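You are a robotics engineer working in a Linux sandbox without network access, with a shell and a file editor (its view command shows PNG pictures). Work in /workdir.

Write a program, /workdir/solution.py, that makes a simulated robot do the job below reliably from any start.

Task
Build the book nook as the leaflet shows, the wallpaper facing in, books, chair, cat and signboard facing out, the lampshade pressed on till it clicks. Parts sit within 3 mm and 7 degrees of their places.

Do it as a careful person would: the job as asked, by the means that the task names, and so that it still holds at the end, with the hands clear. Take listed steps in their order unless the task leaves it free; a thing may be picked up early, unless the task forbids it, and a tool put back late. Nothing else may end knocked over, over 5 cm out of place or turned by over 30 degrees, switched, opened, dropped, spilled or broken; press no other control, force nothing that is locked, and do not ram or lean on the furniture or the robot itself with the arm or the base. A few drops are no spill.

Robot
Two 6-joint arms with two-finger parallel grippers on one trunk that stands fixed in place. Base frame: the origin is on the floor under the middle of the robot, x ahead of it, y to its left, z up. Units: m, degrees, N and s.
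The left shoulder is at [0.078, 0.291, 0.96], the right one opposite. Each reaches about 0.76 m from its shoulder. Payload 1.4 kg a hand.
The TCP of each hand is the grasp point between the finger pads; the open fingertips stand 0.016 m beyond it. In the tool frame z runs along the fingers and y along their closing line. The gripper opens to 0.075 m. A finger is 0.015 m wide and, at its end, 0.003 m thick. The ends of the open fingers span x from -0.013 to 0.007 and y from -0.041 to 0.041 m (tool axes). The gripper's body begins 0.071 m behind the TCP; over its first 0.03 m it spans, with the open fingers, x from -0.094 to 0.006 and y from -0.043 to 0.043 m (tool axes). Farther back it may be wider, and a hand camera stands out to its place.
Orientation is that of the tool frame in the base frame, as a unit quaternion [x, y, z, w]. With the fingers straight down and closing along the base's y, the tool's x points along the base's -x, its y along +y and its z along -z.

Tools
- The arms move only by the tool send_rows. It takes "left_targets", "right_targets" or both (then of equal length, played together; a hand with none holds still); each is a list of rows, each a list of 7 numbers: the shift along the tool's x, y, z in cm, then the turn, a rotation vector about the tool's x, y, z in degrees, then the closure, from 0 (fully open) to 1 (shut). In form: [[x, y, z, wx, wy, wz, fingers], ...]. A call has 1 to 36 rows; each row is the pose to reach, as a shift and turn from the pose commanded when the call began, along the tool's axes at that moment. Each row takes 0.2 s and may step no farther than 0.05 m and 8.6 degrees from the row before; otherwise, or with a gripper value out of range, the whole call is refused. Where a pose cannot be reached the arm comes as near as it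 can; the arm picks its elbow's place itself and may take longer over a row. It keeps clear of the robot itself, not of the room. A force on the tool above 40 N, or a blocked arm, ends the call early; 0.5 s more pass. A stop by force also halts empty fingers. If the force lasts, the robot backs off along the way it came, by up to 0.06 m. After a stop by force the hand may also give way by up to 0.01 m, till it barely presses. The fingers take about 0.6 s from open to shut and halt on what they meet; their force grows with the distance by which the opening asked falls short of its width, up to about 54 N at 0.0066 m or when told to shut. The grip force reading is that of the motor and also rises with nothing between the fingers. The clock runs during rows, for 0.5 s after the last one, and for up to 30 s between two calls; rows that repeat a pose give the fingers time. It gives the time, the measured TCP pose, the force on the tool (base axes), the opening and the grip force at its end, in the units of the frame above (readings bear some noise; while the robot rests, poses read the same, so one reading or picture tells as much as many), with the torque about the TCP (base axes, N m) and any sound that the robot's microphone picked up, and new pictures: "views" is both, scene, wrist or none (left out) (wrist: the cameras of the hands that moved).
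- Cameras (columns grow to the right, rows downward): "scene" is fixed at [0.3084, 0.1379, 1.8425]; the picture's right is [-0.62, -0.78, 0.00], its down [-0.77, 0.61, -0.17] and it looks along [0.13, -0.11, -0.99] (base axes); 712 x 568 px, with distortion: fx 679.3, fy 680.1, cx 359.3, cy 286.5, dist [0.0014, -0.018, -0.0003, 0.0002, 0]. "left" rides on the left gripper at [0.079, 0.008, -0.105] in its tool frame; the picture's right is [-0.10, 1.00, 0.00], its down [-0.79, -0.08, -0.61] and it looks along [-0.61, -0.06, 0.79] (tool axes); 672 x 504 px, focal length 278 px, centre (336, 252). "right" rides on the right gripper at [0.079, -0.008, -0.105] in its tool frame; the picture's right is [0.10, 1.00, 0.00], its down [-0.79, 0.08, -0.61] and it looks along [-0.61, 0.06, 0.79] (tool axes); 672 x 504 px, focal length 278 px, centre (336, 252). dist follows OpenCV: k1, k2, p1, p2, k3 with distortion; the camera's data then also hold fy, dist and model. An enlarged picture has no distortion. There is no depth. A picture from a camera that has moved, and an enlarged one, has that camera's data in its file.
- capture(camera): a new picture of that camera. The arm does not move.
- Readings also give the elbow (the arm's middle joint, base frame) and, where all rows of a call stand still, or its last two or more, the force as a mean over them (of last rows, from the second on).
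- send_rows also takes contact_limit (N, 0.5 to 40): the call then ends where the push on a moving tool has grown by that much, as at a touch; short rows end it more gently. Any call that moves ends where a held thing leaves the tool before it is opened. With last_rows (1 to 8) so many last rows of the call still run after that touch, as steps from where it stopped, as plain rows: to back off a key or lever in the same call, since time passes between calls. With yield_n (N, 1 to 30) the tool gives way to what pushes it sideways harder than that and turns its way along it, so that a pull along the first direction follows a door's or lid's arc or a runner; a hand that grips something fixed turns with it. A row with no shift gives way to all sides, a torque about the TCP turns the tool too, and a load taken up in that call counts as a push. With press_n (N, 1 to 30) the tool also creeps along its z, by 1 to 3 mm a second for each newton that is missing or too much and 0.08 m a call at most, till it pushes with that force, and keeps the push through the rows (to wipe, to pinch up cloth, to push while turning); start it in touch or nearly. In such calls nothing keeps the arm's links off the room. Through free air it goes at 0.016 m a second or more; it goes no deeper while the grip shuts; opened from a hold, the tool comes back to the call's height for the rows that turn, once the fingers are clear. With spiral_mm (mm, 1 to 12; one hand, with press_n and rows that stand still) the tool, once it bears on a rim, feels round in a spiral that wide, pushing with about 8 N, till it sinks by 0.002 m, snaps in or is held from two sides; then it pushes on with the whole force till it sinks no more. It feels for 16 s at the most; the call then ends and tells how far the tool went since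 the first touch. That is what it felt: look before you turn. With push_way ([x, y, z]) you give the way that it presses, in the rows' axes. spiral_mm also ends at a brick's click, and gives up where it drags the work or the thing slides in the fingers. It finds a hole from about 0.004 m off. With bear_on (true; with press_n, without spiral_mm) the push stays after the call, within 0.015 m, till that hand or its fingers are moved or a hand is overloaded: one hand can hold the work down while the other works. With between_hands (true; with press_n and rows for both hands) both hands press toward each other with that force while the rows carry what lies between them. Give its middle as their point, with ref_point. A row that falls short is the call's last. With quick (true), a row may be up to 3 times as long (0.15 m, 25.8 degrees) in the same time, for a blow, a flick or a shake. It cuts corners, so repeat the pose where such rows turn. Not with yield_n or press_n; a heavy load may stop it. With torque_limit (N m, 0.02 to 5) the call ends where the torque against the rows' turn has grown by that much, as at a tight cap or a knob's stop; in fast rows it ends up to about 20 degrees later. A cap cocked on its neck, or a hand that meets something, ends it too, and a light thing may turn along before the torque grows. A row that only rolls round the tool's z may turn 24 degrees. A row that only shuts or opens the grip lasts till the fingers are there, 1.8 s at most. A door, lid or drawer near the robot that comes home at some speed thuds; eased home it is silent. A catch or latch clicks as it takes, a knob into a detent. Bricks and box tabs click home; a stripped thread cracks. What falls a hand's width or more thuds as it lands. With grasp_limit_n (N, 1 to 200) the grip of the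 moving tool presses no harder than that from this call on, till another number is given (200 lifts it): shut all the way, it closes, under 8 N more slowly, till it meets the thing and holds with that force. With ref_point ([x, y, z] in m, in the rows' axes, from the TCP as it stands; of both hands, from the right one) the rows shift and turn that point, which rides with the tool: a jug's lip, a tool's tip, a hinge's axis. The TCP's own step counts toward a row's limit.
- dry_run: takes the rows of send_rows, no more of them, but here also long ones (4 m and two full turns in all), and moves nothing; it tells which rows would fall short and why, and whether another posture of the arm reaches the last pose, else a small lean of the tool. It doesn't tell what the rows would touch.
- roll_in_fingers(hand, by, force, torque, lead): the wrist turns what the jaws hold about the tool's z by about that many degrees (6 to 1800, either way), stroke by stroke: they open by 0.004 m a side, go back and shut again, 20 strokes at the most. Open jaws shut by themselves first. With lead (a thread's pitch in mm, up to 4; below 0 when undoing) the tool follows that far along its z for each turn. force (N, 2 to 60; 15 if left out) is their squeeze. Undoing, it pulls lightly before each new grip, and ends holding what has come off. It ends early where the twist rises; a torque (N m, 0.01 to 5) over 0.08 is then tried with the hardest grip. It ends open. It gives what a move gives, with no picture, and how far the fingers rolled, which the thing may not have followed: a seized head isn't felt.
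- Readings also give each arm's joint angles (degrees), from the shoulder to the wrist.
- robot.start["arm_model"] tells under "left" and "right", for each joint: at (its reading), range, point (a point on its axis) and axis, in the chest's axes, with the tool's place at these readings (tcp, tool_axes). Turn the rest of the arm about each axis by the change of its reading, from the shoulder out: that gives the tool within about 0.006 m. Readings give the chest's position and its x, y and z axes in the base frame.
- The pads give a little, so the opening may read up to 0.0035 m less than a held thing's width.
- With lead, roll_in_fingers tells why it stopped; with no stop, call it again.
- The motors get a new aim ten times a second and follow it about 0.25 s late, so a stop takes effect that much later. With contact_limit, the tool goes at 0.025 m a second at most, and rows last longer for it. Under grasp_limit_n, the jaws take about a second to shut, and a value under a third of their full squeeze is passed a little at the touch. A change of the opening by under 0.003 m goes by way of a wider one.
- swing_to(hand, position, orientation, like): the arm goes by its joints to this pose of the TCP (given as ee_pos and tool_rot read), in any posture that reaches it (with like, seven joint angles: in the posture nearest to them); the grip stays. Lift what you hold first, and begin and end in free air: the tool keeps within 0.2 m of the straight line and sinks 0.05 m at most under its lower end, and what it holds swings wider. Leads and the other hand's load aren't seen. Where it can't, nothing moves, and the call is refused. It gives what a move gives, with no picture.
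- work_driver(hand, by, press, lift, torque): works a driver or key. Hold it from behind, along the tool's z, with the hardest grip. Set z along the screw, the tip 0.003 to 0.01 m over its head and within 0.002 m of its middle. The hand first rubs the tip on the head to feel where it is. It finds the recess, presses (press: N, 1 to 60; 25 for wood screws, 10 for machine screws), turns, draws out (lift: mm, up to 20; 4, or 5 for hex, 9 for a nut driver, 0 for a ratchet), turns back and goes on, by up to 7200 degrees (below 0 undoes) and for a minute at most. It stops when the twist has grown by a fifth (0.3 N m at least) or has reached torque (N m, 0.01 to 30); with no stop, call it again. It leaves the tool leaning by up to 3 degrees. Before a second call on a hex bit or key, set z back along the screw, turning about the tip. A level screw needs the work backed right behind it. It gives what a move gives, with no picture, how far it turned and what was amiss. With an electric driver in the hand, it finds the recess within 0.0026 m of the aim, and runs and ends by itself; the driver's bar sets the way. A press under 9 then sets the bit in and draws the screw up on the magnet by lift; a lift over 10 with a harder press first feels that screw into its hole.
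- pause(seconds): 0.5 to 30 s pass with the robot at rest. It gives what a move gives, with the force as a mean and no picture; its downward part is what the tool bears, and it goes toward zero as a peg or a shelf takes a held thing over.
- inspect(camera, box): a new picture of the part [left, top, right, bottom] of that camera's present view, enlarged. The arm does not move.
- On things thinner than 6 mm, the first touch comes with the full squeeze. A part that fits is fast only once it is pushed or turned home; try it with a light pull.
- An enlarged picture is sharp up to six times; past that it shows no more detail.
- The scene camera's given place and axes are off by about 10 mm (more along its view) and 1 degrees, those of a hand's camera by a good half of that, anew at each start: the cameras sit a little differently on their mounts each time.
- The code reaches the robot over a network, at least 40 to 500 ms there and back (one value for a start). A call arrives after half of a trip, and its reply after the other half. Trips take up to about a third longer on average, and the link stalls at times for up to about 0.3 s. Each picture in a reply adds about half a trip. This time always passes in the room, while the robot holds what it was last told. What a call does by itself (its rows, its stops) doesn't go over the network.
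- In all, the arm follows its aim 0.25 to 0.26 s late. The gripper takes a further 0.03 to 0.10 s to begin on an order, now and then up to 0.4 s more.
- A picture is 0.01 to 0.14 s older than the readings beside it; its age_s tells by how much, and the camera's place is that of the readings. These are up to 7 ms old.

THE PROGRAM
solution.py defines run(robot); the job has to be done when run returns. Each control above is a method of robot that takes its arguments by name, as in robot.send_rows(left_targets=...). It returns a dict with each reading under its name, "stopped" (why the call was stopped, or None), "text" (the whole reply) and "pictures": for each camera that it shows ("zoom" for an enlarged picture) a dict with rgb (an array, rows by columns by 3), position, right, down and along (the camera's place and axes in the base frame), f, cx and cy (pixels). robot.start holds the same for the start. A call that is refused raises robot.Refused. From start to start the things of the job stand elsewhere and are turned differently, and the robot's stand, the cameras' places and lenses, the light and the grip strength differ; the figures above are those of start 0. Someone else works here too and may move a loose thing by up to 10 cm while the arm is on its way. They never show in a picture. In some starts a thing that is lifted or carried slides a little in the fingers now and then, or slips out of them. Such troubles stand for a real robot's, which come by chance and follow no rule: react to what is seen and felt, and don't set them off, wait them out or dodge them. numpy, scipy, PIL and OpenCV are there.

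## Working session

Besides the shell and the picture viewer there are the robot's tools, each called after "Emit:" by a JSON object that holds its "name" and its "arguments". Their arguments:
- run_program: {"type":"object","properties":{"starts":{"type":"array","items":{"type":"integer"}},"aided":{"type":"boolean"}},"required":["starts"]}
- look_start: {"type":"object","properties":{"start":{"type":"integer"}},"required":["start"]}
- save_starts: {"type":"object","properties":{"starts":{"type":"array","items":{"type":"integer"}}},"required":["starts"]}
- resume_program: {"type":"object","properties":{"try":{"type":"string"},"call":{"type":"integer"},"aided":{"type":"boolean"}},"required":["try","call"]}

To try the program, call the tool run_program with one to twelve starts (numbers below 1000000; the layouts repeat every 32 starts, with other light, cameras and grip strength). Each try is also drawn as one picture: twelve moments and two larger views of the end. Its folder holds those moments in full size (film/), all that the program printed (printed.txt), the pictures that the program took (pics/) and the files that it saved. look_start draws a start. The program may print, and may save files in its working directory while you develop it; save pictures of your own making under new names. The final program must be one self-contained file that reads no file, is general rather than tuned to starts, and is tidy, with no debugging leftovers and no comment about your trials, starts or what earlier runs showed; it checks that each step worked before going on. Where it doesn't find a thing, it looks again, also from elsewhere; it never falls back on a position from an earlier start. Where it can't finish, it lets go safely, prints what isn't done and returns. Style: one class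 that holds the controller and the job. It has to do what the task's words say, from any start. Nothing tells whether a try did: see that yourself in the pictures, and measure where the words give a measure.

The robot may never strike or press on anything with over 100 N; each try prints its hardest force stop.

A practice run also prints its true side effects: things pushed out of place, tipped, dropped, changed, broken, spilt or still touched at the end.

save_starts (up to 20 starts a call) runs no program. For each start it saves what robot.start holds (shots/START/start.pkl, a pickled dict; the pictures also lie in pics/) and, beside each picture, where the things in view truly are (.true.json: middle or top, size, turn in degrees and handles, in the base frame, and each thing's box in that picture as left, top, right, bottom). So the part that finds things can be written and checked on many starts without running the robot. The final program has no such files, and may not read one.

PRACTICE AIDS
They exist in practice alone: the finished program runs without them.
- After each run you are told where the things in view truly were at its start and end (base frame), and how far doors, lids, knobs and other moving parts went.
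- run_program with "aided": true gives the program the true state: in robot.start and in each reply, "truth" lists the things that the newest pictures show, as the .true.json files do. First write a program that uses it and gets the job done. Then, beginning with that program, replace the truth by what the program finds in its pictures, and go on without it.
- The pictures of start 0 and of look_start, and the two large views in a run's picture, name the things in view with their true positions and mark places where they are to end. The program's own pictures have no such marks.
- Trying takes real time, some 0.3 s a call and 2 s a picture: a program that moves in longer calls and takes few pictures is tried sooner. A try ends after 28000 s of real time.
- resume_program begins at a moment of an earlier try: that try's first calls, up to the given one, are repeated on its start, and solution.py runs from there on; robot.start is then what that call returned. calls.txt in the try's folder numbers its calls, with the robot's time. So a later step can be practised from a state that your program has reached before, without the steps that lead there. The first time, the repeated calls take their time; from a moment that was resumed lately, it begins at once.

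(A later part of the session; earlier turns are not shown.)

```bash
cd /workdir && cat src/arm.py src/room.py
```

```text
# ---------------------------------------------------------------- the arms

SHOULDER, UPPER, FOREARM, FOREARM_RISE, WRIST = 0.02, 0.264, 0.245, 0.06, 0.0737
HAND = np.array([0.044, 0, 0.1666])
OPEN = 0.075
STIFFNESS = np.array([80, 80, 80, 10, 10, 10])
SLOP, DRIFT = np.array([0.1, 0.04, 0.04, 0.04, 0.1, 0.1]) * RAD, np.full(6, 0.16 * RAD)
ROW = np.array([100, 100, 100, 1 / RAD, 1 / RAD, 1 / RAD])


def eased(count):
    """Shares of a way that begins and ends slowly."""
    shares = np.arange(1, count + 1) / count
    return shares - 0.45 * np.sin(2 * math.pi * shares) / (2 * math.pi)


def lasting(steps):
    """The shares of two errors of the joints that outlast these steps: one goes with the posture, one with any move."""
    most = np.abs(steps).max(-1, keepdims=True) * np.ones(6)
    return np.exp(-(most / (25 * RAD)) ** 2), np.exp(-np.abs(steps) / (2 * RAD) - np.minimum(0.1, most / (2 * RAD)))


def finger_shape(gap):
    """The two fingers as the hand's camera sees them, in the tool frame."""
    levels = [(16, -5.6, -0.4, 2.2), (-9.5, -27.3, 0.2, 6.9), (-42, -59.6, 2.9, 20.2)]
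    rings = [np.array([(x, gap / MM / 2 + y, z) for x in (back, 6.5) for y in ys]) for z, back, *ys in levels]
    shape = Shape([Solid(np.r_[a, b] * (1, side, 1), BLACK) for side in (-1, 1) for a, b in zip(rings, rings[1:])])
    real = shape.edges[:, :2, 2].max(1) - np.minimum(shape.edges[:, :2, 2].min(1), 0) > 5 * MM
    shape.edges, shape.crease = shape.edges[real], np.zeros(real.sum(), bool)
    return shape


PALM = Shape([box((-97, 8), (-66, 66), (-88, -43), BLACK, False),
              lathe([(30, -197), (30, -88)], UNKNOWN, (-44, 0), 8, False),
              box((-125, -15), (-30, 30), (-197, -137), UNKNOWN, False)])


class Arm:
    """What is known of an arm: its kinematics, its readings, the pose it was told and the pose it is believed to have."""

    def __init__(self, start, side, belief):
        self.side, self.belief = side, belief
        left = side == "left"
        self.signs = np.array([-1, 1, 1, 1, -1, -1.0]) if left else np.ones(6)
        self.base = np.array([0.06, 0.3 if left else -0.3, 0.96])
        ends = np.array(start["arm_model"][side]["range"]).T
        self.limits = np.sort([self.own_angles(end) for end in ends], axis=0)
        self.keys = [side + " joints", side + " drift", side + " slop"]
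        self.eye_keys = self.keys + [side + " eye"]
        self.forget()
        self.angles = self.own_angles(start[side + "_joint angles"])
        self.slack, self.closure, self.load, self.held_gap = np.zeros(3), 0.0, None, 0.0
        self.pressing, self.adrift = None, False
        self.rest = np.array([0.045, 0.535, 1.02, 94 * RAD, 0.05]) * ((1, 1, 1, 1, 1) if left else (1, -1, 1, -1, 1))
        self.lag, self.friction = np.array([(0, -0.12, -0.13, 0.06, 0, 0), (0.29, 0.85, 0.55, 0.47, 0.47, 0.37)]) * RAD
        self.note(start)
        self.aim, self.lens, self.balance = self.forward(self.angles), View(start["pictures"][side]), None
        self.mount = inv(self.aim) @ self.lens.given

    def forget(self):
        """Back to what is known beforehand of the joints' offsets, sag and backlash and of the camera's mount."""
        self.belief.reset(self.side + " joints", np.r_[np.full(6, 2 * RAD), np.full(3, 0.03), np.full(3, 0.15 * RAD),
                                                       np.full(3, 0.5 * MM)])
        self.belief.reset(self.side + " drift", DRIFT)
        self.belief.reset(self.side + " slop", SLOP)
        self.belief.reset(self.side + " eye", spread(6, 6, 0.6, 0.6))

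    def own_angles(self, reading):
        return (np.array(reading)[[0, 1, 3, 4, 5, 6]] - (0, 0, 0, 0, 90, 0)) * RAD * self.signs

    def forward(self, q):
        pitches = np.cumsum(q[1:4])
        s, c = np.sin(pitches), np.cos(pitches)
        out = SHOULDER + UPPER * s[0] + FOREARM * s[1] - FOREARM_RISE * c[1] + WRIST * s[2]
        up = UPPER * c[0] + FOREARM * c[1] + FOREARM_RISE * s[1] + WRIST * c[2]
        T = turn(2, q[0]) @ turn(1, pitches[2]) @ turn(0, q[4]) @ turn(2, q[5])
        T[:3, 3] = self.base + (out * math.cos(q[0]), out * math.sin(q[0]), up) + T[:3, :3] @ HAND
        return T

    def solve(self, poses):
        """Joint angles for one or many poses, and the room that is left: to the joints' ends and to full stretch."""
        R = poses[..., :3, :3]
        wrist = poses[..., :3, 3] - R @ HAND - self.base
        azimuth = np.arctan2(wrist[..., 1], wrist[..., 0])
        c, s = np.cos(azimuth)[..., None], np.sin(azimuth)[..., None]
        out, side = c * R[..., 0, :] + s * R[..., 1, :], c * R[..., 1, :] - s * R[..., 0, :]
        pitch = np.arctan2(out[..., 2], R[..., 2, 2]) % (2 * math.pi)
        r = np.hypot(wrist[..., 0], wrist[..., 1]) - SHOULDER - WRIST * np.sin(pitch)
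        h = wrist[..., 2] - WRIST * np.cos(pitch)
        lower = math.hypot(FOREARM, FOREARM_RISE)
        bend = np.arccos(np.clip((r * r + h * h - UPPER ** 2 - lower ** 2) / (2 * UPPER * lower), -1, 1))
        shoulder = np.arctan2(r, h) - np.arctan2(lower * np.sin(bend), UPPER + lower * np.cos(bend))
        elbow = bend + math.atan2(FOREARM_RISE, FOREARM)
        q = np.stack([azimuth, shoulder, elbow, pitch - shoulder - elbow, -np.arcsin(np.clip(side[..., 2], -1, 1)),
                      np.arctan2(side[..., 0], side[..., 1])], -1)
        return q, np.minimum(q - self.limits[0], self.limits[1] - q).min(-1), UPPER + lower - np.hypot(r, h)

    def error(self, q):
        """How far the links stand from the motors' readings, by the joints' offsets and their sag."""
        values = self.belief[self.side + " joints"]
        fore = q[..., 1] + q[..., 2]
        wrist = 0.1 * np.sin(fore + q[..., 3])
        elbow = wrist + 1.6 * (FOREARM * np.sin(fore) - FOREARM_RISE * np.cos(fore))
        none = np.zeros_like(fore)
        sag = np.stack([none, elbow + 0.69 * np.sin(q[..., 1]), elbow, wrist, none, none], -1)
        return values[:6] + sag * np.r_[0, values[6:9], 0, 0]

    @property
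    def pose(self):
        values = self.belief[self.side + " joints"]
        q = self.angles + self.error(self.angles) + self.belief[self.side + " drift"] + self.belief[self.side + " slop"]
        q[[0, 4, 5]] += values[9:12] * self.slack
        T = self.forward(q)
        T[:3, 3] += values[12:]
        return T

    @property
    def camera(self):
        return self.pose @ self.mount @ from_vector(self.belief[self.side + " eye"])

    @property
    def bodies(self):
        at = self.pose
        return [Body(finger_shape(self.gap), at), Body(PALM, at)]

    @property
    def parked(self):
        return math.dist(self.pose[:3, 3], self.rest[:3]) < 0.06

    @property
    def fence(self):
        """A tall body around the whole arm and onward, seen from above."""
        out = turn(2, self.angles[0])[:3, :3]
        links = self.base + np.array([(x, y, 0) for x in (0, 0.9) for y in (-0.06, 0.06)]) @ out.T
        points = np.r_[links, apply(self.pose, np.r_[palm_cloud(0.03), finger_cloud(0.03)])][:, :2] / MM
        outline = points[ConvexHull(points).vertices]
        return Body(Shape([Solid([(x, y, z) for x, y in outline for z in (700, 1500)], UNKNOWN, False)]), np.eye(4))

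    def motor_angles(self, poses):
        """The readings at which the tool will truly have these poses, if it goes there from where it is."""
        values, drift, slop = (self.belief[key] for key in self.keys)
        q = self.solve(shift(*-values[12:]) @ poses)[0]
        q = q - self.error(q - self.error(q))
        drift_kept, slop_kept = lasting(q - self.angles)
        q -= drift * drift_kept + slop * slop_kept
        step = (q - self.angles)[..., [0, 4, 5]] - values[9:12] * self.slack
        q[..., [0, 4, 5]] -= values[9:12] * np.clip(self.slack + step / (0.1 * RAD), -1, 1)
        return q

    def note(self, reply):
        """Takes the readings of a reply."""
        self.gap = reply[self.side + "_finger_gap"]
        tool = pose(Rotation.from_quat(reply[self.side + "_tool_rot"]).as_matrix(), reply[self.side + "_ee_pos"])
        angles = self.solve(tool)[0]
        step, self.angles = angles - self.angles, angles
        self.slack = np.clip(self.slack + step[[0, 4, 5]] / (0.1 * RAD), -1, 1)
        for key, kept, size in zip(self.keys[1:], lasting(step), (DRIFT, SLOP)):
            self.belief.fade(key, kept, size * np.sqrt(1 - kept ** 2))

    def lead(self, q, coming_from):
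        """By how much the joints' aims must lead on the way to these angles, for their friction."""
        return self.lag + self.friction * np.clip((q - coming_from) / (0.12 * RAD), -1, 1)

    def bend(self, q, force, point):
        """By how much more they must lead to push with this force, at a point given in the tool's frame."""
        slope = [(apply(self.forward(q + 1e-5 * way), point) - apply(self.forward(q), point)) / 1e-5 for way in np.eye(6)]
        return np.array(slope) @ force / STIFFNESS

    def learn_lag(self, coming_from):
        """After a move through free air, the joints that went far tell how much they trail their aim."""
        way = self.angles - coming_from
        miss = (self.solve(self.aim)[0] - self.angles - self.lag - self.friction * np.sign(way))
        miss = np.where(np.abs(way) > 0.5 * RAD, np.clip(miss, -RAD, RAD), 0)
        self.lag = np.clip(self.lag + 0.04 * miss, -0.8 * RAD, 0.8 * RAD)
        self.friction = np.clip(self.friction + 0.04 * miss * np.sign(way), 0.1 * RAD, 1.2 * RAD)

    def descent(self, tool, point):
        """A function of the height: the motion up from this pose along which no lifting joint comes to stick.

        To that end the hand pitches a little, about a point that rises straight.
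        """
        out = turn(2, self.solve(tool)[0][0])[:3, 0]

        def raised(rate, height):
            return shift(*point + height * UP) @ from_vector(np.r_[0, 0, 0, rate * height * np.cross(UP, out)]) @ shift(*-point)

        rates = np.linspace(-0.2, 0.2, 17) * RAD / MM
        here, aside, *above = self.solve(np.array([np.eye(4), shift(*out * MM)] + [raised(rate, 6 * MM) for rate in rates]) @ tool)[0]
        moving = (np.abs(above - here) / (np.abs(aside - here) + 0.15 * RAD))[:, 1:4].min(1)
        return functools.partial(raised, rates[np.argmax(np.minimum(moving, 2.5) - 3 * np.abs(rates) * MM / RAD)])


class SceneCamera:
    """What is known of the fixed camera."""

    def __init__(self, start, belief):
        self.side, self.belief, self.eye_keys = "scene", belief, ["scene eye"]
        self.lens, self.balance = View(start["pictures"]["scene"]), None
        self.forget()

    def forget(self):
        self.belief.reset("scene eye", spread(10, 16, 1, 1))

    @property
    def camera(self):
        return self.lens.given @ from_vector(self.belief["scene eye"])


# ---------------------------------------------------------------- free room and ways through it

MARGINS = np.array([1.5, 3, 5, 8, 12, 19, 30]) * MM
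CELL, MAP_CORNER, MAP_SIZE = 1.5 * MM, np.array([0.05, -0.78]), (680, 1100)


def grid(*ranges, pitch=8.0):
    """Points on the outside of a box, given in mm."""
    ticks = [np.linspace(a, b, int(math.ceil((b - a) / pitch)) + 1) for a, b in ranges]
    points = np.stack(np.meshgrid(*ticks), -1).reshape(-1, 3)
    return points[((points == points.min(0)) | (points == points.max(0))).any(1)] * MM


@functools.lru_cache(64)
def finger_cloud(gap):
    slices = []
    for z in np.r_[16:-10:-4, -12:-52:-7]:
        back, thick = np.interp(-z, (-16, 0, 40, 50), (-6, -18, -60, -95)), np.interp(-z, (-16, 10, 50), (3, 7.5, 24))
        slices.append(grid((back, 7), (gap / MM / 2, gap / MM / 2 + thick), (z, z), pitch=5 if z > -10 else 9))
    return np.concatenate([part * (1, side, 1) for part in slices for side in (-1, 1)])


@functools.lru_cache(64)
def palm_cloud(gap):
    wide, around = gap / MM / 2 + 28, np.arange(40) * math.pi / 20
    wrist = [np.c_[r * np.cos(around) - 44, r * np.sin(around), np.full(40, z)] * MM
             for r, z in ((30, -110), (45, -137), (80, -140), (70, -195))]
    return np.concatenate([grid((-97, 7), (-wide, wide), (-50, -50), pitch=9), grid((-97, 7), (-48, 48), (-88, -62), pitch=13),
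                           grid((7, 67), (-10, 10), (-122, -108), pitch=14),
                           grid((67, 95), (-22, 22), (-122, -99), pitch=10), *wrist])


class Room:
    """Maps of how high the things reach, each grown by one of the margins."""

    def __init__(self, bodies, ground=0.0):
        pieces = [apply(body.pose, solid.points) for body in bodies for solid in body.shape.bulk]
        pieces = [(points[:, 2].max(), cv2.convexHull(np.int32(np.round((points[:, 1::-1] - MAP_CORNER[::-1]) / CELL * 8))))
                  for points in pieces if points[:, 2].max() > ground]
        self.maps = np.empty((len(MARGINS), *MAP_SIZE), np.int16)
        for heights, margin in zip(self.maps, MARGINS):
            heights[:] = round((ground + margin) * 1e4)
            for top, outline in sorted(pieces, key=lambda piece: piece[0]):
                cv2.fillConvexPoly(heights, outline, round((top + margin) * 1e4), shift=3)
                cv2.polylines(heights, [outline], True, round((top + margin) * 1e4), round(2 * margin / CELL), shift=3)

    def lift(self, poses, cloud, levels):
        """By how much each pose must rise for these points, carried by it, to keep the margin of this number."""
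        result, levels = np.zeros(len(poses)), np.broadcast_to(levels, len(poses)).astype(np.int32)
        for first in range(0, len(poses), 60):
            some = slice(first, first + 60)
            rows = np.float32(poses[some, :3].transpose(1, 0, 2))
            x, y, z = rows.reshape(-1, 4).dot(np.float32(np.c_[cloud, np.ones(len(cloud))].T)).reshape(3, -1, len(cloud))
            i, j = (np.clip((v - corner) / CELL + 0.5, 0, size - 1).astype(np.int32)
                    for v, corner, size in zip((x, y), MAP_CORNER.tolist(), MAP_SIZE))
            tops = self.maps.ravel()[(levels[some, None] * MAP_SIZE[0] + i) * MAP_SIZE[1] + j]
            result[some] = (tops * np.float32(1e-4) - z).max(1)
        return result

    def clearance(self, poses, cloud):
        """For each pose, the widest margin by which these points keep clear."""
        kept = np.zeros(len(poses), int)
        for step in (4, 2, 1):
            kept += step * (self.lift(poses, cloud, kept + step - 1) < 0)
        return np.r_[0, MARGINS][kept]

    def in_sight(self, eyes, points, short=8 * MM):
        """Whether the lines from the eyes are free up to a little short of the points."""
        eyes, points = np.broadcast_arrays(eyes, points)
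        lines = np.zeros((len(eyes), 4, 4))
        lines[:, :3, 3] = points + short * unit(eyes - points)
        lines[:, :3, 0] = eyes - lines[:, :3, 3]
        return self.lift(lines, np.outer(np.linspace(0, 1, 50) ** 2, (1, 0, 0)), 0) < 0


def poses_of(states):
    """Tool poses from rows of x, y, z, heading and lean."""
    x, y, z, heading, lean = np.moveaxis(np.asarray(states, float), -1, 0)
    ch, sh, cl, sl, none = np.cos(heading), np.sin(heading), np.cos(lean), np.sin(lean), 0 * x
    rows = [(-ch * cl, -sh, ch * sl, x), (-sh * cl, ch, sh * sl, y), (-sl, none, -cl, z), (none, none, none, none + 1)]
    return np.stack([np.stack(row, -1) for row in rows], -2)


def state_of(T, arm):
    """The reverse, with the heading counted the way that this arm's wrist can turn."""
    azimuth = math.atan2(*(T[1::-1, 3] - arm.base[1::-1]))
    return np.r_[T[:3, 3], azimuth + wrap(math.atan2(-T[0, 1], T[1, 1]) - azimuth), math.atan2(-T[2, 0], -T[2, 2])]


LEVEL_SCALE = np.array([1, 1, 0, 0.12, 0.2])


def arch(along, heights):
    """The lowest bow that stays above these heights."""
    points = np.r_[np.c_[along, heights], [(along[0], -1), (along[-1], -1)]]
    top = np.sort([k for k in ConvexHull(points).vertices if k < len(along)])
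    return np.interp(along, along[top], heights[top])


def find_way(arm, room, cloud, start, goal):
    """States of the tool, one for each row, on a way that keeps well clear of all things; None if there is none."""
    ends, random = np.array([start, goal]), np.random.default_rng(0)
    own = room.clearance(poses_of(ends), cloud)
    own[own == 0] = -3 * MM
    _, own_joints, own_stretch = arm.solve(poses_of(ends))

    def length(a, b):
        return np.linalg.norm((b - a) * LEVEL_SCALE, axis=-1)

    def reachable(states):
        _, joints, stretch = arm.solve(poses_of(states))
        return (joints > min(3 * RAD, own_joints.min() - 0.5 * RAD)) & (stretch > min(4 * MM, own_stretch.min() - MM))

    def needed(states, margin):
        wanted = np.minimum(margin, (own + 0.7 * length(states[:, None], ends)).min(1))
        levels = np.searchsorted(MARGINS, wanted + 1e-6) - 1
        return (states[:, 2] + room.lift(poses_of(states), cloud, np.maximum(levels, 0))) * (levels >= 0)

    def course(a, b, margin):
        states = np.linspace(a, b, int(length(a, b) / (0.5 * margin)) + 2)
        out = np.array([a, b])[:, :2] - arm.base[:2]
        radius, azimuth = (np.linspace(*pair, len(states)) for pair in (np.hypot(*out.T), np.arctan2(*out.T[::-1])))
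        states[:, :2] = arm.base[:2] + radius[:, None] * np.c_[np.cos(azimuth), np.sin(azimuth)]
        along = np.cumsum(np.r_[0, length(states[:-1], states[1:]) + 1e-6])
        states[:, 2] = arch(along, np.maximum(states[:, 2], ndimage.maximum_filter1d(needed(states, margin), 3)))
        return states if reachable(states).all() else None

    steps = [(far * math.cos(end[3] + a), far * math.sin(end[3] + a), 0, 0, 0) + end for end in ends
             for a in np.arange(8) * math.pi / 4 for far in (0.05, 0.11, 0.18)]
    between = start + random.random((150, 1)) * (goal - start)
    between[:, :2] += (arm.base[:2] - between[:, :2]) * random.uniform(-0.3, 0.55, (150, 1))
    between += random.normal(size=(150, 5)) * (0.04, 0.04, 0, 0.3, 0.25)
    for margin in MARGINS[:1:-1]:
        legs = [course(start, goal, margin)]
        if legs[0] is None:
            nodes = np.r_[steps, between]
            nodes[:, 2] = np.maximum(nodes[:, 2], needed(nodes, margin))
            nodes = nodes[reachable(nodes)]
            nodes = nodes[np.argsort(length(start, nodes) + length(nodes, goal))]
            legs = join(nodes, ends, functools.partial(course, margin=margin), length)
        if legs:
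            return paced(np.concatenate([[start], *legs, [goal]]), room, cloud)
    return None


def join(nodes, ends, course, length):
    """Legs from one end to the other by way of one node, or else of two."""
    firsts, lasts = [], []
    for node in nodes:
        first, last = course(ends[0], node), course(node, ends[1])
        if first is not None and last is not None:
            return [first, last]
        firsts += [] if first is None else [first]
        lasts += [] if last is None else [last]
    pairs = sorted(itertools.product(firsts, lasts),
                   key=lambda pair: sum(length(*leg) for leg in itertools.pairwise((ends[0], pair[0][-1], pair[1][0], ends[1]))))
    for first, last in pairs[:250]:
        middle = course(first[-1], last[0])
        if middle is not None:
            return [first, middle, last]
    return None


def paced(states, room, cloud):
    """One state for each row: slow at the ends, at sharp corners and where there is little room."""
    steps = np.diff(states, axis=0) * (1, 1, 1, 0.27, 0.27)
    keep = np.linalg.norm(steps, axis=1) > 1e-5
    states, steps = states[np.r_[True, keep]], steps[keep]
    along = np.cumsum(np.r_[0, np.linalg.norm(steps, axis=1)])
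    straight = np.r_[-1, (unit(steps[1:]) * unit(steps[:-1])).sum(1), -1][:len(along)]

    def at(places):
        return np.stack([np.interp(places, along, column) for column in states.T], -1)

    places, rows = np.r_[along, np.arange(0, along[-1], 8 * MM)], [0.0]
    limits = 5 * MM + room.clearance(poses_of(at(places)), cloud)
    limits[:len(along)] *= np.maximum(straight, 5 * MM / limits[:len(along)])
    while rows[-1] < along[-1]:
        rows.append(rows[-1] + np.sqrt(limits ** 2 + 8 * MM * np.abs(places - rows[-1])).min())
    return at(np.array(rows[1:] or [1.0]) * along[-1] / max(rows[-1], 1e-9))


def ramp(value, least, plenty):
    """A cost that is 0 where there is plenty, 2 at the least that will do and endless below."""
    return np.where(value < least, np.inf, 2 * (np.maximum(plenty - value, 0) / (plenty - least)) ** 2)


def reach_costs(arm, places, holds, path=LIFT):
    """How hard it is for an arm to take a thing at these places, and with these holds, through the poses of a path."""
    costs = []
    for step in path:
        q, joints, stretch = arm.solve(places @ step @ holds)
        costs.append(ramp(joints, 4 * RAD, 14 * RAD) + ramp(stretch, 3 * MM, 30 * MM)
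                     + 0.3 * np.abs(q[..., 4]) + 0.15 * np.abs(q[..., 5]))
    return np.max(costs, 0)


def room_costs(arm, tools, gaps, others, *gripped):
    """How hard it is to have the hand at these poses, and by how much the fingers keep clear of the other bodies."""
    room, whole = Room(others), Room(others + list(gripped), TABLE_Z)
    fingers, palm = np.zeros(len(tools)), np.zeros(len(tools))
    for gap in np.unique(gaps):
        fingers[gaps == gap] = room.clearance(shift(z=4 * MM) @ tools[gaps == gap], finger_cloud(gap))
        palm[gaps == gap] = whole.clearance(tools[gaps == gap], palm_cloud(gap))
    seen = room.in_sight((tools @ arm.mount)[:, :3, 3], tools[:, :3, 3])
    return 2 * ramp(fingers, 1.4 * MM, 9 * MM) + 1.5 * ramp(palm, 2.9 * MM, 14 * MM) + 2.0 * ~seen, fingers


def drag_costs(ways):
    """How hard it is to draw a rack these ways by a wall in it, which gives way to a pull along its length."""
    x, y, *_, angle = ways.T
    along = np.maximum(np.abs(x), np.abs(x * np.cos(angle) + y * np.sin(angle)))
    return ramp(-along / np.linalg.norm([x, y, 0.09 * angle + 1e-9], axis=0), -0.65, -0.3)


def cheapest(costs, *additions):
    """The number of the least cost, once these functions are added, which are called only while more than 1 may be gained."""
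    costs, stages = np.array(costs, float), np.zeros(len(costs), int)
    while stages[k := np.argmin(costs)] < len(additions) and costs[k] < np.inf:
        costs[k] += additions[stages[k]](k) - 1
        stages[k] += 1
        if np.count_nonzero(stages > 1) > 40:
            costs[stages <= 1] = np.inf
    return k


def corners_at(poses, shape):
    return np.einsum("nij,kj->nki", poses[:, :3, :3], shape.corners) + poses[:, None, :3, 3]


def around(at, xs, ys, angles):
    """Poses that are shifted and turned from this one, by millimetres and degrees."""
    return np.array([shift(x * MM, y * MM) @ at @ turn(2, angle * RAD) for x in xs for y in ys for angle in angles])


def footprint(*bodies):
    return cv2.convexHull(np.float32(np.concatenate([apply(body.pose, body.shape.corners)[:, :2] for body in bodies])))[:, 0]


def distance_between(one, two):
    """The widest gap along any side of two convex outlines; it is below 0 where they overlap."""
    gaps = []
    for a, b in ((one, two), (two, one)):
        normals = unit((np.roll(a, -1, 0) - a)[:, ::-1] * (1, -1))
        gaps.append(((b @ normals.T).min(0) - (a @ normals.T).max(0)).max())
    return max(gaps)
```

```bash
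cd /workdir && cat src/eyes.py && sed -n 1,330p src/job.py
```

```text
# ---------------------------------------------------------------- looking

def in_line(eye, targets, bodies):
    """The bodies that may stand before or right behind the targets, seen from the eye."""
    def cone(body):
        to = apply(body.pose, (body.shape.low + body.shape.high) / 2) - eye
        radius, distance = np.linalg.norm(body.shape.high - body.shape.low) / 2, np.linalg.norm(to)
        return to / distance, math.asin(radius / distance) if radius < distance else math.pi

    cones = [cone(target) for target in targets]
    return [body for body in bodies for other, wide in [cone(body)]
            if any(math.acos(np.clip(way @ other, -1, 1)) < width + wide + 0.02 for way, width in cones)]


def blur_of(view, bodies, covariance):
    """By how many pixels bodies may stand off their expected place, with this uncertainty of the first."""
    root, frame = np.linalg.cholesky(covariance), bodies[0].pose
    corners = np.concatenate([apply(inv(frame) @ body.pose, body.shape.corners) for body in bodies])
    pixels = view.project(apply(frame, corners))
    seen = view.inside(pixels, -150) | ~view.inside(pixels, -150).any()
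    shifts = [view.project(apply(frame @ from_vector(0.1 * v), corners)) - pixels for v in root.T]
    return float(np.median(10 * np.sqrt(np.square(shifts).sum((0, 2)))[seen]))


def with_model_error(fit, eye, body, size_error):
    """A fit's evidence and pull, weakened by what the drawn shape may differ from the real one."""
    size = np.linalg.norm(body.shape.high - body.shape.low) / 2
    sight = apply(inv(body.pose), eye)
    error = np.diag(np.r_[np.full(3, 0.1 * MM), np.full(3, 0.12 * MM / size)] ** 2)
    error[:3, :3] += np.outer(sight, sight) * (size_error / size) ** 2
    weaken = np.linalg.inv(np.eye(6) + fit.evidence @ error)
    return weaken @ fit.evidence, weaken @ (fit.evidence + fit.prior) @ fit.vector


def mat_balance(rgb):
    """What has to be added to a picture's log colours to give the mat its own colour."""
    level, balance = logs(rgb[::3, ::3]).reshape(-1, 3), np.zeros(3)
    for width in (0.15, 0.1, 0.06):
        mat = (np.abs(chroma(level + balance) - chroma(logs(MAT))) < width).all(1) & (level.mean(1) > 4)
        if mat.mean() > 0.02:
            balance = logs(MAT) - np.median(level[mat], 0)
    return balance


def likeness(level, paint, width=0.1, sheens=(0, 20, 50)):
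    """How well log colours agree with a paint, lit or shaded, with or without a sheen: from 0 to 1."""
    red, green, blue = np.moveaxis(level, -1, 0)
    bright = (red + green + blue) / 3
    variance = width ** 2 + (3.5 * np.exp(-bright)) ** 2
    misses = [((red - green - r + g) ** 2 + (blue - green - b + g) ** 2) / variance
              + (np.maximum(np.abs(bright - (r + g + b) / 3 + 0.2) - 0.55, 0) / 0.25) ** 2
              for r, g, b in [logs(np.add(paint, sheen)) for sheen in sheens]]
    return np.exp(-0.5 * np.min(misses, 0))


class Colours:
    """Judges by the colours in a view whether bodies stand at a place. What known bodies cover says nothing."""

    def __init__(self, view, known):
        self.view, self.level = view, logs(view.smooth) + view.balance
        self.mat = likeness(self.level, MAT, 0.055, (0,))
        covered = np.zeros(self.mat.shape, np.uint8)
        for points in [apply(body.pose, solid.points) for body in known for solid in body.shape.solids]:
            if ((points - view.eye) @ view.pose[:3, 2]).max() > 0.02:
                outline = cv2.convexHull(np.int32(np.clip(view.project(points), -2e4, 2e4) + 0.5))
                cv2.fillConvexPoly(covered, outline, 1)
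                cv2.polylines(covered, [outline], True, 1, 2)
        self.open = np.pad(1 - covered[1:-1, 1:-1], 1).astype(np.float32)
        self.maps = {}

    def agreement(self, paint):
        """A map that is high where the view has this paint; a paint of -1 is the mat, and of 0 any other."""
        if paint not in self.maps:
            like = likeness(self.level, paint) if paint[0] > 0 else 0.6
            self.maps[paint] = (self.open * (self.mat if paint[0] < 0 else (1 - self.mat) * like)).ravel()
        return self.maps[paint]

    def cells(self, points, motions):
        """The numbers of the pixels that show each point after each motion."""
        view = self.view
        rows = np.float32((inv(view.pose) @ motions)[:, :3].transpose(1, 0, 2)).reshape(-1, 4)
        *sides, depth = rows.dot(np.float32(np.c_[points, np.ones(len(points))].T)).reshape(3, len(motions), -1)
        column, row = (np.clip(side / np.maximum(depth, 1e-3) * f + centre + 0.5, 0, size - 1).astype(np.int32)
                       for side, f, centre, size in zip(sides, view.f.tolist(), view.centre.tolist(), view.size.tolist()))
        return row * int(view.size[0]) + column

    def template(self, bodies, count):
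        """Points on the bodies as the view would show them, with their paints, and on a rim of mat around them."""
        points = np.concatenate([apply(body.pose, body.shape.points) for body in bodies])
        rim = 3 * MM + 0.04 * np.ptp(points, axis=0).max()
        pixels = self.view.project(np.concatenate([points + rim * way for way in np.r_[np.eye(3), -np.eye(3)]]))
        pixels = np.clip(pixels, -self.view.size, 2 * self.view.size)
        area = max(cv2.contourArea(cv2.convexHull(np.float32(pixels))), 1)
        ticks = [np.arange(a, b + 1, math.sqrt(area / (4 * count))) for a, b in zip(pixels.min(0), pixels.max(0))]
        rays = self.view.rays(np.stack(np.meshgrid(*ticks), -1).reshape(-1, 2))
        depth, paints, _ = cast(self.view.eye, rays, bodies)
        grown = cast(self.view.eye, rays, bodies, -rim)[0]
        inner, random = np.isfinite(depth), np.random.default_rng(0)
        paints, depth = np.where(inner[:, None], np.nan_to_num(paints), -1), np.where(inner, depth, grown)
        some = np.concatenate([random.permutation(np.flatnonzero(k))[:count] for k in (inner, np.isfinite(grown) & ~inner)])
        return self.view.eye + rays[some] * depth[some, None], paints[some]

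    def scores(self, bodies, motions=np.eye(4)[None], count=130):
        """For each motion of the bodies: how well the view agrees with them, and the share of them in sight."""
        points, paints = self.template(bodies, count)
        cells, inner = self.cells(points, motions), paints[:, 0] >= 0
        agreed, seen = np.zeros(cells.shape, np.float32), self.open.ravel()[cells]
        for paint in np.unique(paints, axis=0):
            same = (paints == paint).all(1)
            agreed[:, same] = self.agreement(tuple(paint))[cells[:, same]]
        body, rim = (agreed[:, k].sum(1) / (0.85 * seen[:, k].sum(1) + 0.15 * k.sum() + 1e-6) for k in (inner, ~inner))
        return body * (0.35 + 0.65 * rim), seen[:, inner].sum(1) / max(inner.sum(), 1)

    def align(self, bodies, at, covariance, tries=400, rounds=5):
        """The score and the pose, near this one, at which the view agrees best with bodies given around the origin."""
        random, mean, root = np.random.default_rng(0), np.zeros(6), np.linalg.cholesky(covariance)
        weigh = np.linalg.inv(root).T
        for _ in range(rounds):
            there, vectors = at @ from_vector(mean), mean + random.normal(size=(tries, 6)) @ root.T
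            scores = self.scores([Body(body.shape, there @ body.pose) for body in bodies],
                                 at @ from_vectors(vectors) @ inv(there), 150)[0]
            best = np.argsort(0.002 * np.square(vectors @ weigh).sum(1) - scores)[:tries // 16]
            mean, root = vectors[best].mean(0), np.linalg.cholesky(np.cov(vectors[best].T) + 0.2 * root @ root.T)
        return scores[best].mean(), at @ from_vector(mean)

    def search(self, bodies, symmetry, mat_outline):
        """The likeliest poses on the table, best first, for bodies that are given around the origin."""
        points = np.concatenate([apply(body.pose, body.shape.points) for body in bodies])
        size, z = np.ptp(points, axis=0)[:2], TABLE_Z - points[:, 2].min()
        pitch = 1.5 * MM + 0.05 * size.min()
        places = np.stack(np.meshgrid(np.arange(0.2, 0.85, pitch), np.arange(-0.65, 0.8, pitch), z), -1).reshape(-1, 3)
        places = places[self.view.inside(self.view.project(places)) & (inside(mat_outline, places) > 4 * MM + 0.2 * size.min())]
        if not len(places):
            return []
        core = [(x, y, points[:, 2].mean()) for x, y in itertools.product(np.linspace(-0.24, 0.24, 4) * size.min(), repeat=2)]
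        filled = (self.open * (1 - self.mat)).ravel()[self.cells(core, from_vectors(places))].mean(1)
        places, rough, fine = places[filled >= min(0.3, filled.max())], [], []
        middle, step = places.mean(0), 15 * RAD if size.max() < 0.1 else 10 * RAD
        for yaw in np.arange(0, 2 * math.pi / symmetry - 1e-6, step) if symmetry else [0]:
            there = [Body(body.shape, upright(*middle, yaw) @ body.pose) for body in bodies]
            scores = self.scores(there, from_vectors(places - middle), 50)[0]
            rough += [(scores[k], places[k], yaw) for k in np.argsort(-scores)[:100]]
        deviations = spread(1.5 * pitch / MM, 0.01, 0.01, 12 if symmetry else 0.01)
        while rough and len(fine) < 4:
            _, place, yaw = max(rough, key=lambda entry: entry[0])
            fine.append(self.align(bodies, upright(*place, yaw), np.diag(deviations ** 2)))
            rough = [entry for entry in rough if math.dist(entry[1], place) > 0.7 * size.min()]
        return sorted(fine, key=lambda entry: -entry[0])


def outline_of_mat(view):
    """Corners of the mat, as far as the view shows it."""
    mat = np.uint8(likeness(logs(view.smooth) + view.balance, MAT, 0.06, (0,)) > 0.4)
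    _, labels, stats, _ = cv2.connectedComponentsWithStats(cv2.morphologyEx(mat, cv2.MORPH_OPEN, np.ones((5, 5))))
    areas = stats[1:, cv2.CC_STAT_AREA]
    pixels = np.argwhere(np.isin(labels, 1 + np.flatnonzero(areas > 0.08 * areas.max())))[:, ::-1]
    return view.on_level(cv2.convexHull(np.float32(pixels))[:, 0], TABLE_Z)[:, :2]


def inside(outline, points):
    """How far points lie inside a convex outline, seen from above."""
    planes = ConvexHull(outline).equations
    return -(points[..., :2] @ planes[:, :2].T + planes[:, 2]).max(-1)


def books_in_front(view, shelf):
    """Whether the books are at a shelf's -y, judged by the long side that the view shows."""
    side = np.sign(apply(inv(shelf), view.eye)[1])
    points = np.stack(np.meshgrid(np.linspace(-22, 22, 60), side * 9.95, np.linspace(10, 22, 7)), -1)[0] * MM
    level = logs(view.sample(view.project(apply(shelf, points))))
    pattern = np.median(np.abs(level[3:] - level[:-3]).mean((0, 2)))
    return (pattern > 0.1) == (side < 0)


# ---------------------------------------------------------------- the job

SEARCH_ORDER = ["floor", "wall rack", "leaflet", "small rack", "back beam", "front beam", "armchair", "blue shelf",
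                "green shelf", "red shelf", "table disc", "lampshade", "teapot", "footstool", "pot plant", "lamp stand",
                "table leg"]
MISTAKEN_TURNS = {"floor": 2, "wall rack": 4, "small rack": 2, "armchair": 4, "teapot": 12}
NEARBY = from_vectors(np.array(list(itertools.product((-4, -2, 0, 2, 4), (-4, -2, 0, 2, 4), (0,)))) * MM)
SLACK, PLAY = 5 * MM, np.array([0.5 * MM, 0.5 * MM, 0.2 * MM, 2.5 * RAD, 0.2 * RAD, 0.5 * RAD])
MOST_STEPS, MOST_TROUBLES, MOST_SLIDES, MOST_RIGHTINGS = 120, 8, 12, 5
FRONTED = ("leaflet", "wall rack", "small rack")
SIDED = ("red shelf", "green shelf", "blue shelf", "armchair", "teapot")


class Trouble(Exception):
    """A step did not go as planned; perhaps a thing has to be searched for anew."""

    def __init__(self, text, lost=None):
        super().__init__(text)
        self.lost = lost


class BookNook:
    def __init__(self, robot):
        self.robot, self.belief, self.random = robot, Belief(), np.random.default_rng(0)
        self.arms = [Arm(robot.start, side, self.belief) for side in ("left", "right")]
        self.scene = SceneCamera(robot.start, self.belief)
        self.things = {kind.name: Thing(kind, self.belief) for kind in kit()}
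        self.floor, self.parts = self.things["floor"], list(self.things.values())[4:]
        self.rack, self.shade, self.mat, self.unsure = self.things["wall rack"], self.things["lampshade"], None, set()
        self.clicked, self.setbacks = False, (Trouble, robot.Refused, ValueError)
        self.site, self.home, self.berth, self.ready, self.leaving = None, None, None, False, False
        self.lost, self.ghosts, self.troubles, self.slides, self.rightings = set(), [], 0, 0, 0

    # ------------------------------------------------------------ driving the arms

    def send(self, arm, aims, closure=None):
        """Plays rows to these poses, which are given as the motors read them."""
        arm.closure = arm.closure if closure is None else closure
        for first in range(0, len(aims), 36):
            rows = [[*(to_vector(inv(arm.aim) @ aim) * ROW).tolist(), arm.closure] for aim in aims[first:first + 36]]
            reply = self.robot.send_rows(**{arm.side + "_targets": rows})
            arm.note(reply)
            arm.aim, heard = aims[first + len(rows) - 1], reply["text"].partition("heard")[2]
            self.clicked |= arm.load is self.shade and ("snap" in heard or "click" in heard)
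            halted = reply["stopped"] or "out of reach" in reply["text"] and "out of reach"
            if halted:
                arm.aim, arm.adrift = arm.forward(arm.angles + arm.lag), True
            if arm.load and arm.gap < max(arm.held_gap - 3 * MM, 1.5 * MM):
                raise Trouble(f"the {arm.load.name} left the hand", arm.load)
            if halted:
                raise Trouble(f"the {arm.side} arm stopped: {halted}")

    def swing(self, arm, aim):
        arm.note(self.robot.swing_to(hand=arm.side, position=aim[:3, 3].tolist(),
                                     orientation=Rotation.from_matrix(aim[:3, :3]).as_quat().tolist()))
        arm.aim, arm.adrift = aim, False

    def play(self, arm, angles, closure=None):
        """Sends rows to these aims of the joints, with more rows where a step is too long."""
        rows, last = [], arm.aim
        for aim in map(arm.forward, np.clip(angles, arm.limits[0] + 0.5 * RAD, arm.limits[1] - 0.5 * RAD)):
            way = to_vector(inv(last) @ aim)
            count = math.ceil(max(np.linalg.norm(way[:3]) / 0.045, np.linalg.norm(way[3:]) / (8.3 * RAD), 1e-6))
            rows += [blend(last, aim, (k + 1) / count) for k in range(count)]
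            last = aim
        self.send(arm, rows, closure)

    def go(self, arm, target, step=0.012):
        """A straight move through free air to a true pose."""
        start, here = arm.angles, arm.pose
        way = to_vector(inv(here) @ target)
        shares = eased(2 + math.ceil(max(np.linalg.norm(way[:3]) / step, np.linalg.norm(way[3:]) / (4 * RAD))))
        angles = arm.motor_angles(np.array([blend(here, target, share) for share in np.r_[0, shares]]))
< truncated lines 250-253 >
..., closure=None):
        """Goes through free air along these states, one in each row."""
        angles = np.r_[[arm.angles], arm.motor_angles(poses_of(states))]
        before = angles[np.maximum(np.arange(len(angles)) - 2, 0)]
        self.play(arm, (angles + arm.lead(angles, before))[1:], closure)
        arm.learn_lag(before[-1])

    def press(self, arm, stations, point, step, yielding=-UP, onward=False):
        """Goes through true poses, each with the force that a point, given in the tool's frame, is to exert.

        A force that is just a number bears down. The joints' friction is allowed for as if the point were yielding
        in this direction. Onward, the push of the last call goes on unbroken.
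        """
        poses, forces = ([one] for one in (arm.pressing if onward else (arm.pose, np.zeros(3))))
        for target, force in stations:
            here, felt, force = poses[-1], forces[-1], force if np.ndim(force) else -force * UP
            turned = np.linalg.norm(to_vector(inv(here) @ target)[3:])
            count = math.ceil(max(math.dist(apply(here, point), apply(target, point)) / step, 0.06 * turned / step,
                                  np.abs((force - felt) / (0.5, 0.5, 3)).max(), 1))
            poses += [blend(here, target, (k + 1) / count) for k in range(count)]
            forces += [felt + (force - felt) * (k + 1) / count for k in range(count)]
        angles, farther = (arm.motor_angles(shift(*yielding * far) @ np.array(poses)) for far in (0, 1.5 * MM))
        rows = np.arange(len(angles))
        ways = angles[np.maximum(rows, 2).clip(0, rows[-1])] - angles[np.maximum(rows - 2, 0)]
        ways += (farther - angles) * np.any(forces, axis=1)[:, None]
        arm.pressing = poses[-1], forces[-1]
        self.play(arm, (angles + arm.lead(ways, 0) + [arm.bend(q, force, point) for q, force in zip(angles, forces)])[onward:])
        self.belief.fade(arm.side + " slop", np.full(6, 0.7), np.full(6, 0.06 * RAD))

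    def relax(self, arm):
        """Takes back all push but a little downward, so that the hand stays where it is when it lets go."""
        aim, slack = arm.solve(arm.aim)[0], arm.angles + arm.lag + arm.bend(arm.angles, -0.8 * UP, TIP)
        self.play(arm, [(aim + slack) / 2, slack])

    def set_gap(self, arm, gap):
        self.send(arm, [arm.aim], float(np.clip(1 - gap / OPEN, 0, 1)))

    # ------------------------------------------------------------ seeing

    def bodies(self, without=()):
        return [thing.body for thing in self.things.values() if thing.known and thing not in without] + [ROBOT_STAND]

    def with_load(self, thing):
        return [thing] + [part for part in self.parts if part.parent is thing]

    def wobbly(self, board):
        """The walls on a board that can lean in their slots: all but those that a beam ties together."""
        tied = [name for part in self.parts if part.seated for name in part.kind.on]
        return [part for part in self.with_load(board)[1:] if part.name.endswith("wall") and part.name not in tied]

    def free_arms(self):
        return [arm for arm in self.arms if not arm.load]

    def obstacles(self, arm):
        """All that a hand must keep clear of on its way. An arm that holds something fences off its whole side."""
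        return self.bodies([arm.load]) + self.ghosts + [other.fence for other in self.arms if other is not arm and other.load]

    def hands(self):
        return [body for arm in self.arms for body in arm.bodies]

    def picture(self, eye, points=None, rim=12):
        """A new view, enlarged to these points."""
        eye.lens.pose, low, high = eye.camera, np.zeros(2), eye.lens.size
        if points is not None:
            pixels = eye.lens.project(points)
            low, high = np.maximum(pixels.min(0) - rim, 0), np.minimum(pixels.max(0) + rim, eye.lens.size)
        half = np.clip(((high - low) / eye.lens.size).max(), 1 / 5, 1) * eye.lens.size / 2
        middle = np.clip((low + high) / 2, half, eye.lens.size - half)
        reply = self.robot.inspect(camera=eye.side, box=[int(v) for v in np.r_[middle - half, middle + half]])
        picture = reply["pictures"]["zoom"]
        if eye.balance is None:
            eye.balance = mat_balance(picture["rgb"])
        return View(picture, eye.camera, eye.balance)

    def expected(self, eye, thing):
        """Derivative and covariance of a thing's pose as this camera sees it."""
        _, slope = self.belief.linear(lambda: inv(eye.camera) @ thing.pose, eye.eye_keys + thing.keys)
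        return slope, self.belief.variance(slope) + np.diag(spread(0.1, 0.1, 0.05, 0.05) ** 2)

    def outline(self, eye, *things):
        """Points that a picture must take in to show these things wherever they may be."""
        points = []
        for thing in things:
            slack = 2.5 * np.sqrt(np.diag(self.expected(eye, thing)[1])[:3].max()) + 2 * MM
            middle = (thing.shape.low + thing.shape.high) / 2
            points.append(apply(thing.pose, thing.shape.corners + slack * np.sign(thing.shape.corners - middle)))
        return np.concatenate(points)

    def fit(self, eye, view, thing, more=np.zeros(6), apart=()):
        """Lays a thing and its load onto a view, within what is known of its place and this much more."""
        view.pose, group = eye.camera, [one for one in self.with_load(thing) if one not in apart]
        prior = self.expected(eye, thing)[1] + as_root(more) @ as_root(more).T
        bodies = [one.body for one in group]
        fit = Fit(view, bodies, prior, in_line(view.eye, bodies, self.bodies(group) + self.hands()) + [BACKDROP])
        return fit.search(int(np.clip(3 * blur_of(view, bodies, prior), 6, 90)))

    def colour(self, view, thing, motion):
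        """How well the colours in a view agree with a thing after this motion; at most 0.6."""
        group = self.with_load(thing)
        colours = Colours(view, in_line(view.eye, [thing.body], self.bodies(group) + self.hands()))
        return min(colours.scores([Body(one.shape, motion @ one.pose) for one in group], count=250)[0][0], 0.6)

    def accept(self, eye, view, thing, fit):
        """Learns from a fit. A hand's camera always sees the held part alike, so its size there counts for little."""
        error = (0.4 if thing.parent is eye else 0.12) * MM
        self.belief.learn(self.expected(eye, thing)[0], *with_model_error(fit, view.eye, thing.body, error))

    def match(self, eye, view, thing, wider, enough, apart=()):
        """Finds a thing in a view and learns from it. If it is not where expected, the wider spreads are tried."""
        best, used = self.fit(eye, view, thing, apart=apart), np.zeros(6)
        for more in wider:
            if best.support < 0.8:
                fit = self.fit(eye, view, thing, more, apart)
                if fit.support > best.support + 0.08:
                    best, used = fit, more
        plain = best.support >= enough - 0.15 * (thing is self.floor and best.count > 300)
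        if best.count < 25 or not plain and best.support + self.colour(view, thing, best.motion) < max(enough, 0.6) + 0.2:
            return False
        thing.loosen(used)
        self.accept(eye, view, thing, best)
        return True

    def see(self, eye, view, thing, *wider, enough=0.6):
        """Finds a thing with all that stands on it; walls that may lean in their slots are found on their own."""
        walls = self.wobbly(thing)
        found = thing is self.floor and walls and self.match(eye, view, thing, wider, enough, walls)
        for wall in walls:
            self.match(eye, view, wall, [PLAY], 0.75)
        return found or self.match(eye, view, thing, wider, enough)

    def bearing(self, eye, thing, at):
        """What the colours in a view tell of a thing's pose: its direction and, roughly, its turn."""
        sight, size = unit(apply(inv(at), eye.camera[:3, 3])), np.ptp(thing.shape.corners, axis=0).max()
        information = np.zeros((6, 6))
        information[:3, :3] = (np.eye(3) - np.outer(sight, sight)) / (2 * MM + 0.02 * size) ** 2
        information[5, 5] = 1 / (2 * RAD + 5 * MM / size) ** 2
        return information

    def assume(self, eye, thing, at):
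        """Takes a thing to stand on the table where this camera seems to show it."""
        thing.put(None, at, spread(100, 0.3, 0.05, 30 if thing.kind.symmetry else 0.05))
        self.belief.learn(self.expected(eye, thing)[0], self.bearing(eye, thing, at), np.zeros(6))

    def recognise(self, eye, view, thing, at, trust=0.0):
        """How well a view shows a thing near this pose, in the best of the turns that look alike, and its pose there.

        Trust favours the given turn. In doubt, the leaflet and the racks face the robot, for whom they were set out.
        """
        count, found = MISTAKEN_TURNS.get(thing.name, 1), []
        for k in range(count):
            self.assume(eye, thing, at @ turn(2, 2 * math.pi * k / count))
            fit = self.fit(eye, view, thing)
            there = fit.motion @ thing.pose
            place = view.on_level(view.project(there[:3, 3]), at[2, 3])
            merit = (fit.count > 25) * (fit.support + self.colour(view, thing, fit.motion))
            merit += trust * (k == 0) - 0.2 * (thing.name in FRONTED and there[0, 1] < 0.5)
            found.append((merit, upright(*place, yaw_of(there))))
        thing.local = None
        return max(found, key=lambda entry: entry[0])

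    def find(self, thing, eye, view):
        """Searches a whole view for a loose thing by its colours, and makes sure of it in enlarged views."""
        thing.local, view.pose = None, eye.camera
        group = [Body(one.shape, np.eye(4) if one is thing else one.relative) for one in self.with_load(thing)]
        colours, tried = Colours(view, self.bodies() + self.hands()), []
        for score, at in colours.search(group, thing.kind.symmetry, self.mat):
            if score > 0.2 and not any(merit > 1.15 for merit, *_ in tried):
                self.assume(eye, thing, at)
                zoom = self.picture(eye, self.outline(eye, *self.with_load(thing)))
                tried.append((*self.recognise(eye, zoom, thing, at), zoom))
        merit, at, zoom = max(tried, key=lambda entry: entry[0], default=(0, None, None))
        if merit > 0.85:
            self.assume(eye, thing, at)
            self.see(eye, zoom, thing, enough=0.3)
            self.unsure |= {thing.name} & set(SIDED)
        return thing.known

    def survey(self):
        """Finds with the fixed camera all that it shows."""
        view = self.picture(self.scene)
        self.mat = outline_of_mat(view)
        for thing in self.things.values():
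            thing.local = None
        for name, (rack, x, y) in RACKED.items():
            self.things[name].put(self.things[rack], shift(x * MM, y * MM), spread(0.4, 0.2, 0.5, 0.3))
        for name in SEARCH_ORDER:
            self.find(self.things[name], self.scene, view)

    def see_fingers(self, arm):
        """Finds where the hand's camera truly sits from the open fingers in its picture."""
        body = arm.bodies[0]
        view = self.picture(arm, apply(body.pose, grid((-10, 10), (-55, 55), (-35, 28), pitch=200)))
        slope = self.belief.linear(lambda: inv(arm.camera) @ arm.pose, arm.eye_keys)[1]
        fit = Fit(view, [body], self.belief.variance(slope) + np.diag(spread(0.3, 0.3, 0.1, 0.1) ** 2)).search(60)
        if fit.support > 0.6:
            weaken = np.linalg.inv(np.eye(6) + fit.evidence @ np.diag(spread(0.5, 0.5, 1.5, 1.5) ** 2))
            self.belief.learn(slope, weaken @ fit.evidence, weaken @ (fit.evidence + fit.prior) @ fit.vector)
        return fit.support > 0.6

    def viewpoints(self, arm, middle, ground):
        """Poses near a point that the empty hand can take at ease, well above this height."""
        states = np.r_[middle[:2], ground, math.atan2(*(middle - arm.base)[1::-1]), 0] + self.random.uniform(
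            (-0.3, -0.28, 0.04, -1.9, -0.3), (0.15, 0.28, 0.2, 1.9, 0.8), (6000, 5))
        poses = poses_of(states)
        _, joints, stretch = arm.solve(poses)
        poses = poses[(joints > 8 * RAD) & (stretch > 15 * MM) & (states[:, 0] > 0.25)][:900]
        return poses[Room(self.obstacles(arm), ground).clearance(poses, self.hand_cloud(arm, OPEN)) > 0.025]

    def shown(self, arm, poses, points, room):
        """For each pose of the hand and each point, whether the hand's camera would show it."""
        cameras = poses @ arm.mount
        x, y, z = np.einsum("nji,nkj->ink", cameras[:, :3, :3], points - cameras[:, None, :3, 3])
        shown = (np.abs(x) < 0.8 * z) & (y < -0.12 * z) & (y > -0.7 * z)
        i, k = np.nonzero(shown)
        shown[i, k] = room.in_sight(cameras[i, :3, 3], points[k])
        return shown

    def calibrate(self, arm):
        """Learns an arm's errors from views of the floor plate out of very different postures."""
        middle = self.floor.pose[:3, 3]
        poses = self.viewpoints(arm, middle, TABLE_Z + 0.14)
        poses = poses[self.shown(arm, poses, middle[None], Room(self.bodies([self.floor])))[:, 0]]
        distance = np.linalg.norm((poses @ arm.mount)[:, :3, 3] - middle, axis=1)
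        poses = poses[distance < np.percentile(distance, 70)]
        q, chosen, fingers, views = arm.solve(poses)[0], [], False, 0
        for _ in range(5):
            apart = np.linalg.norm((q[:, None] - q[chosen]) * (3, 2, 1.5, 1.5, 1.5, 0.7), axis=2).min(1, initial=9)
            chosen.append(int(np.argmax(apart)))
        for k in sorted(chosen, key=lambda k: q[k, 5]):
            self.travel(arm, poses[k], OPEN)
            view = self.picture(arm, self.outline(arm, self.floor) if views else None)
            fingers = fingers or self.see_fingers(arm)
            self.glimpse(arm, view, self.floor)
            views += self.see(arm, view, self.floor)
        return fingers and views >= 3

    def glimpse(self, eye, view, thing):
        """Learns from the colours alone where a view shows a thing, if that is only roughly known."""
        view.pose = eye.camera
        slope, covariance = self.expected(eye, thing)
        if blur_of(view, [thing.body], covariance) > 12:
            colours = Colours(view, self.hands())
            score, at = colours.align([Body(thing.shape, np.eye(4))], thing.pose, 2 * covariance, 1600, 9)
            information = self.bearing(eye, thing, at) + np.diag(spread(10, 10, 3, 3) ** -2.0)
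            if score > 0.3:
                self.belief.learn(slope, information, information @ to_vector(inv(thing.pose) @ at))

    def face(self, part):
        """Takes a free hand to where its camera sees a part well from before or behind, and tells which."""
        low, high = part.shape.low, part.shape.high
        middle, room = apply(part.pose, (0, 0, high[2] / 2)), Room(self.bodies([part]))
        faces, options = apply(part.pose, [(0, low[1], high[2] / 2), (0, high[1], high[2] / 2)]), []
```

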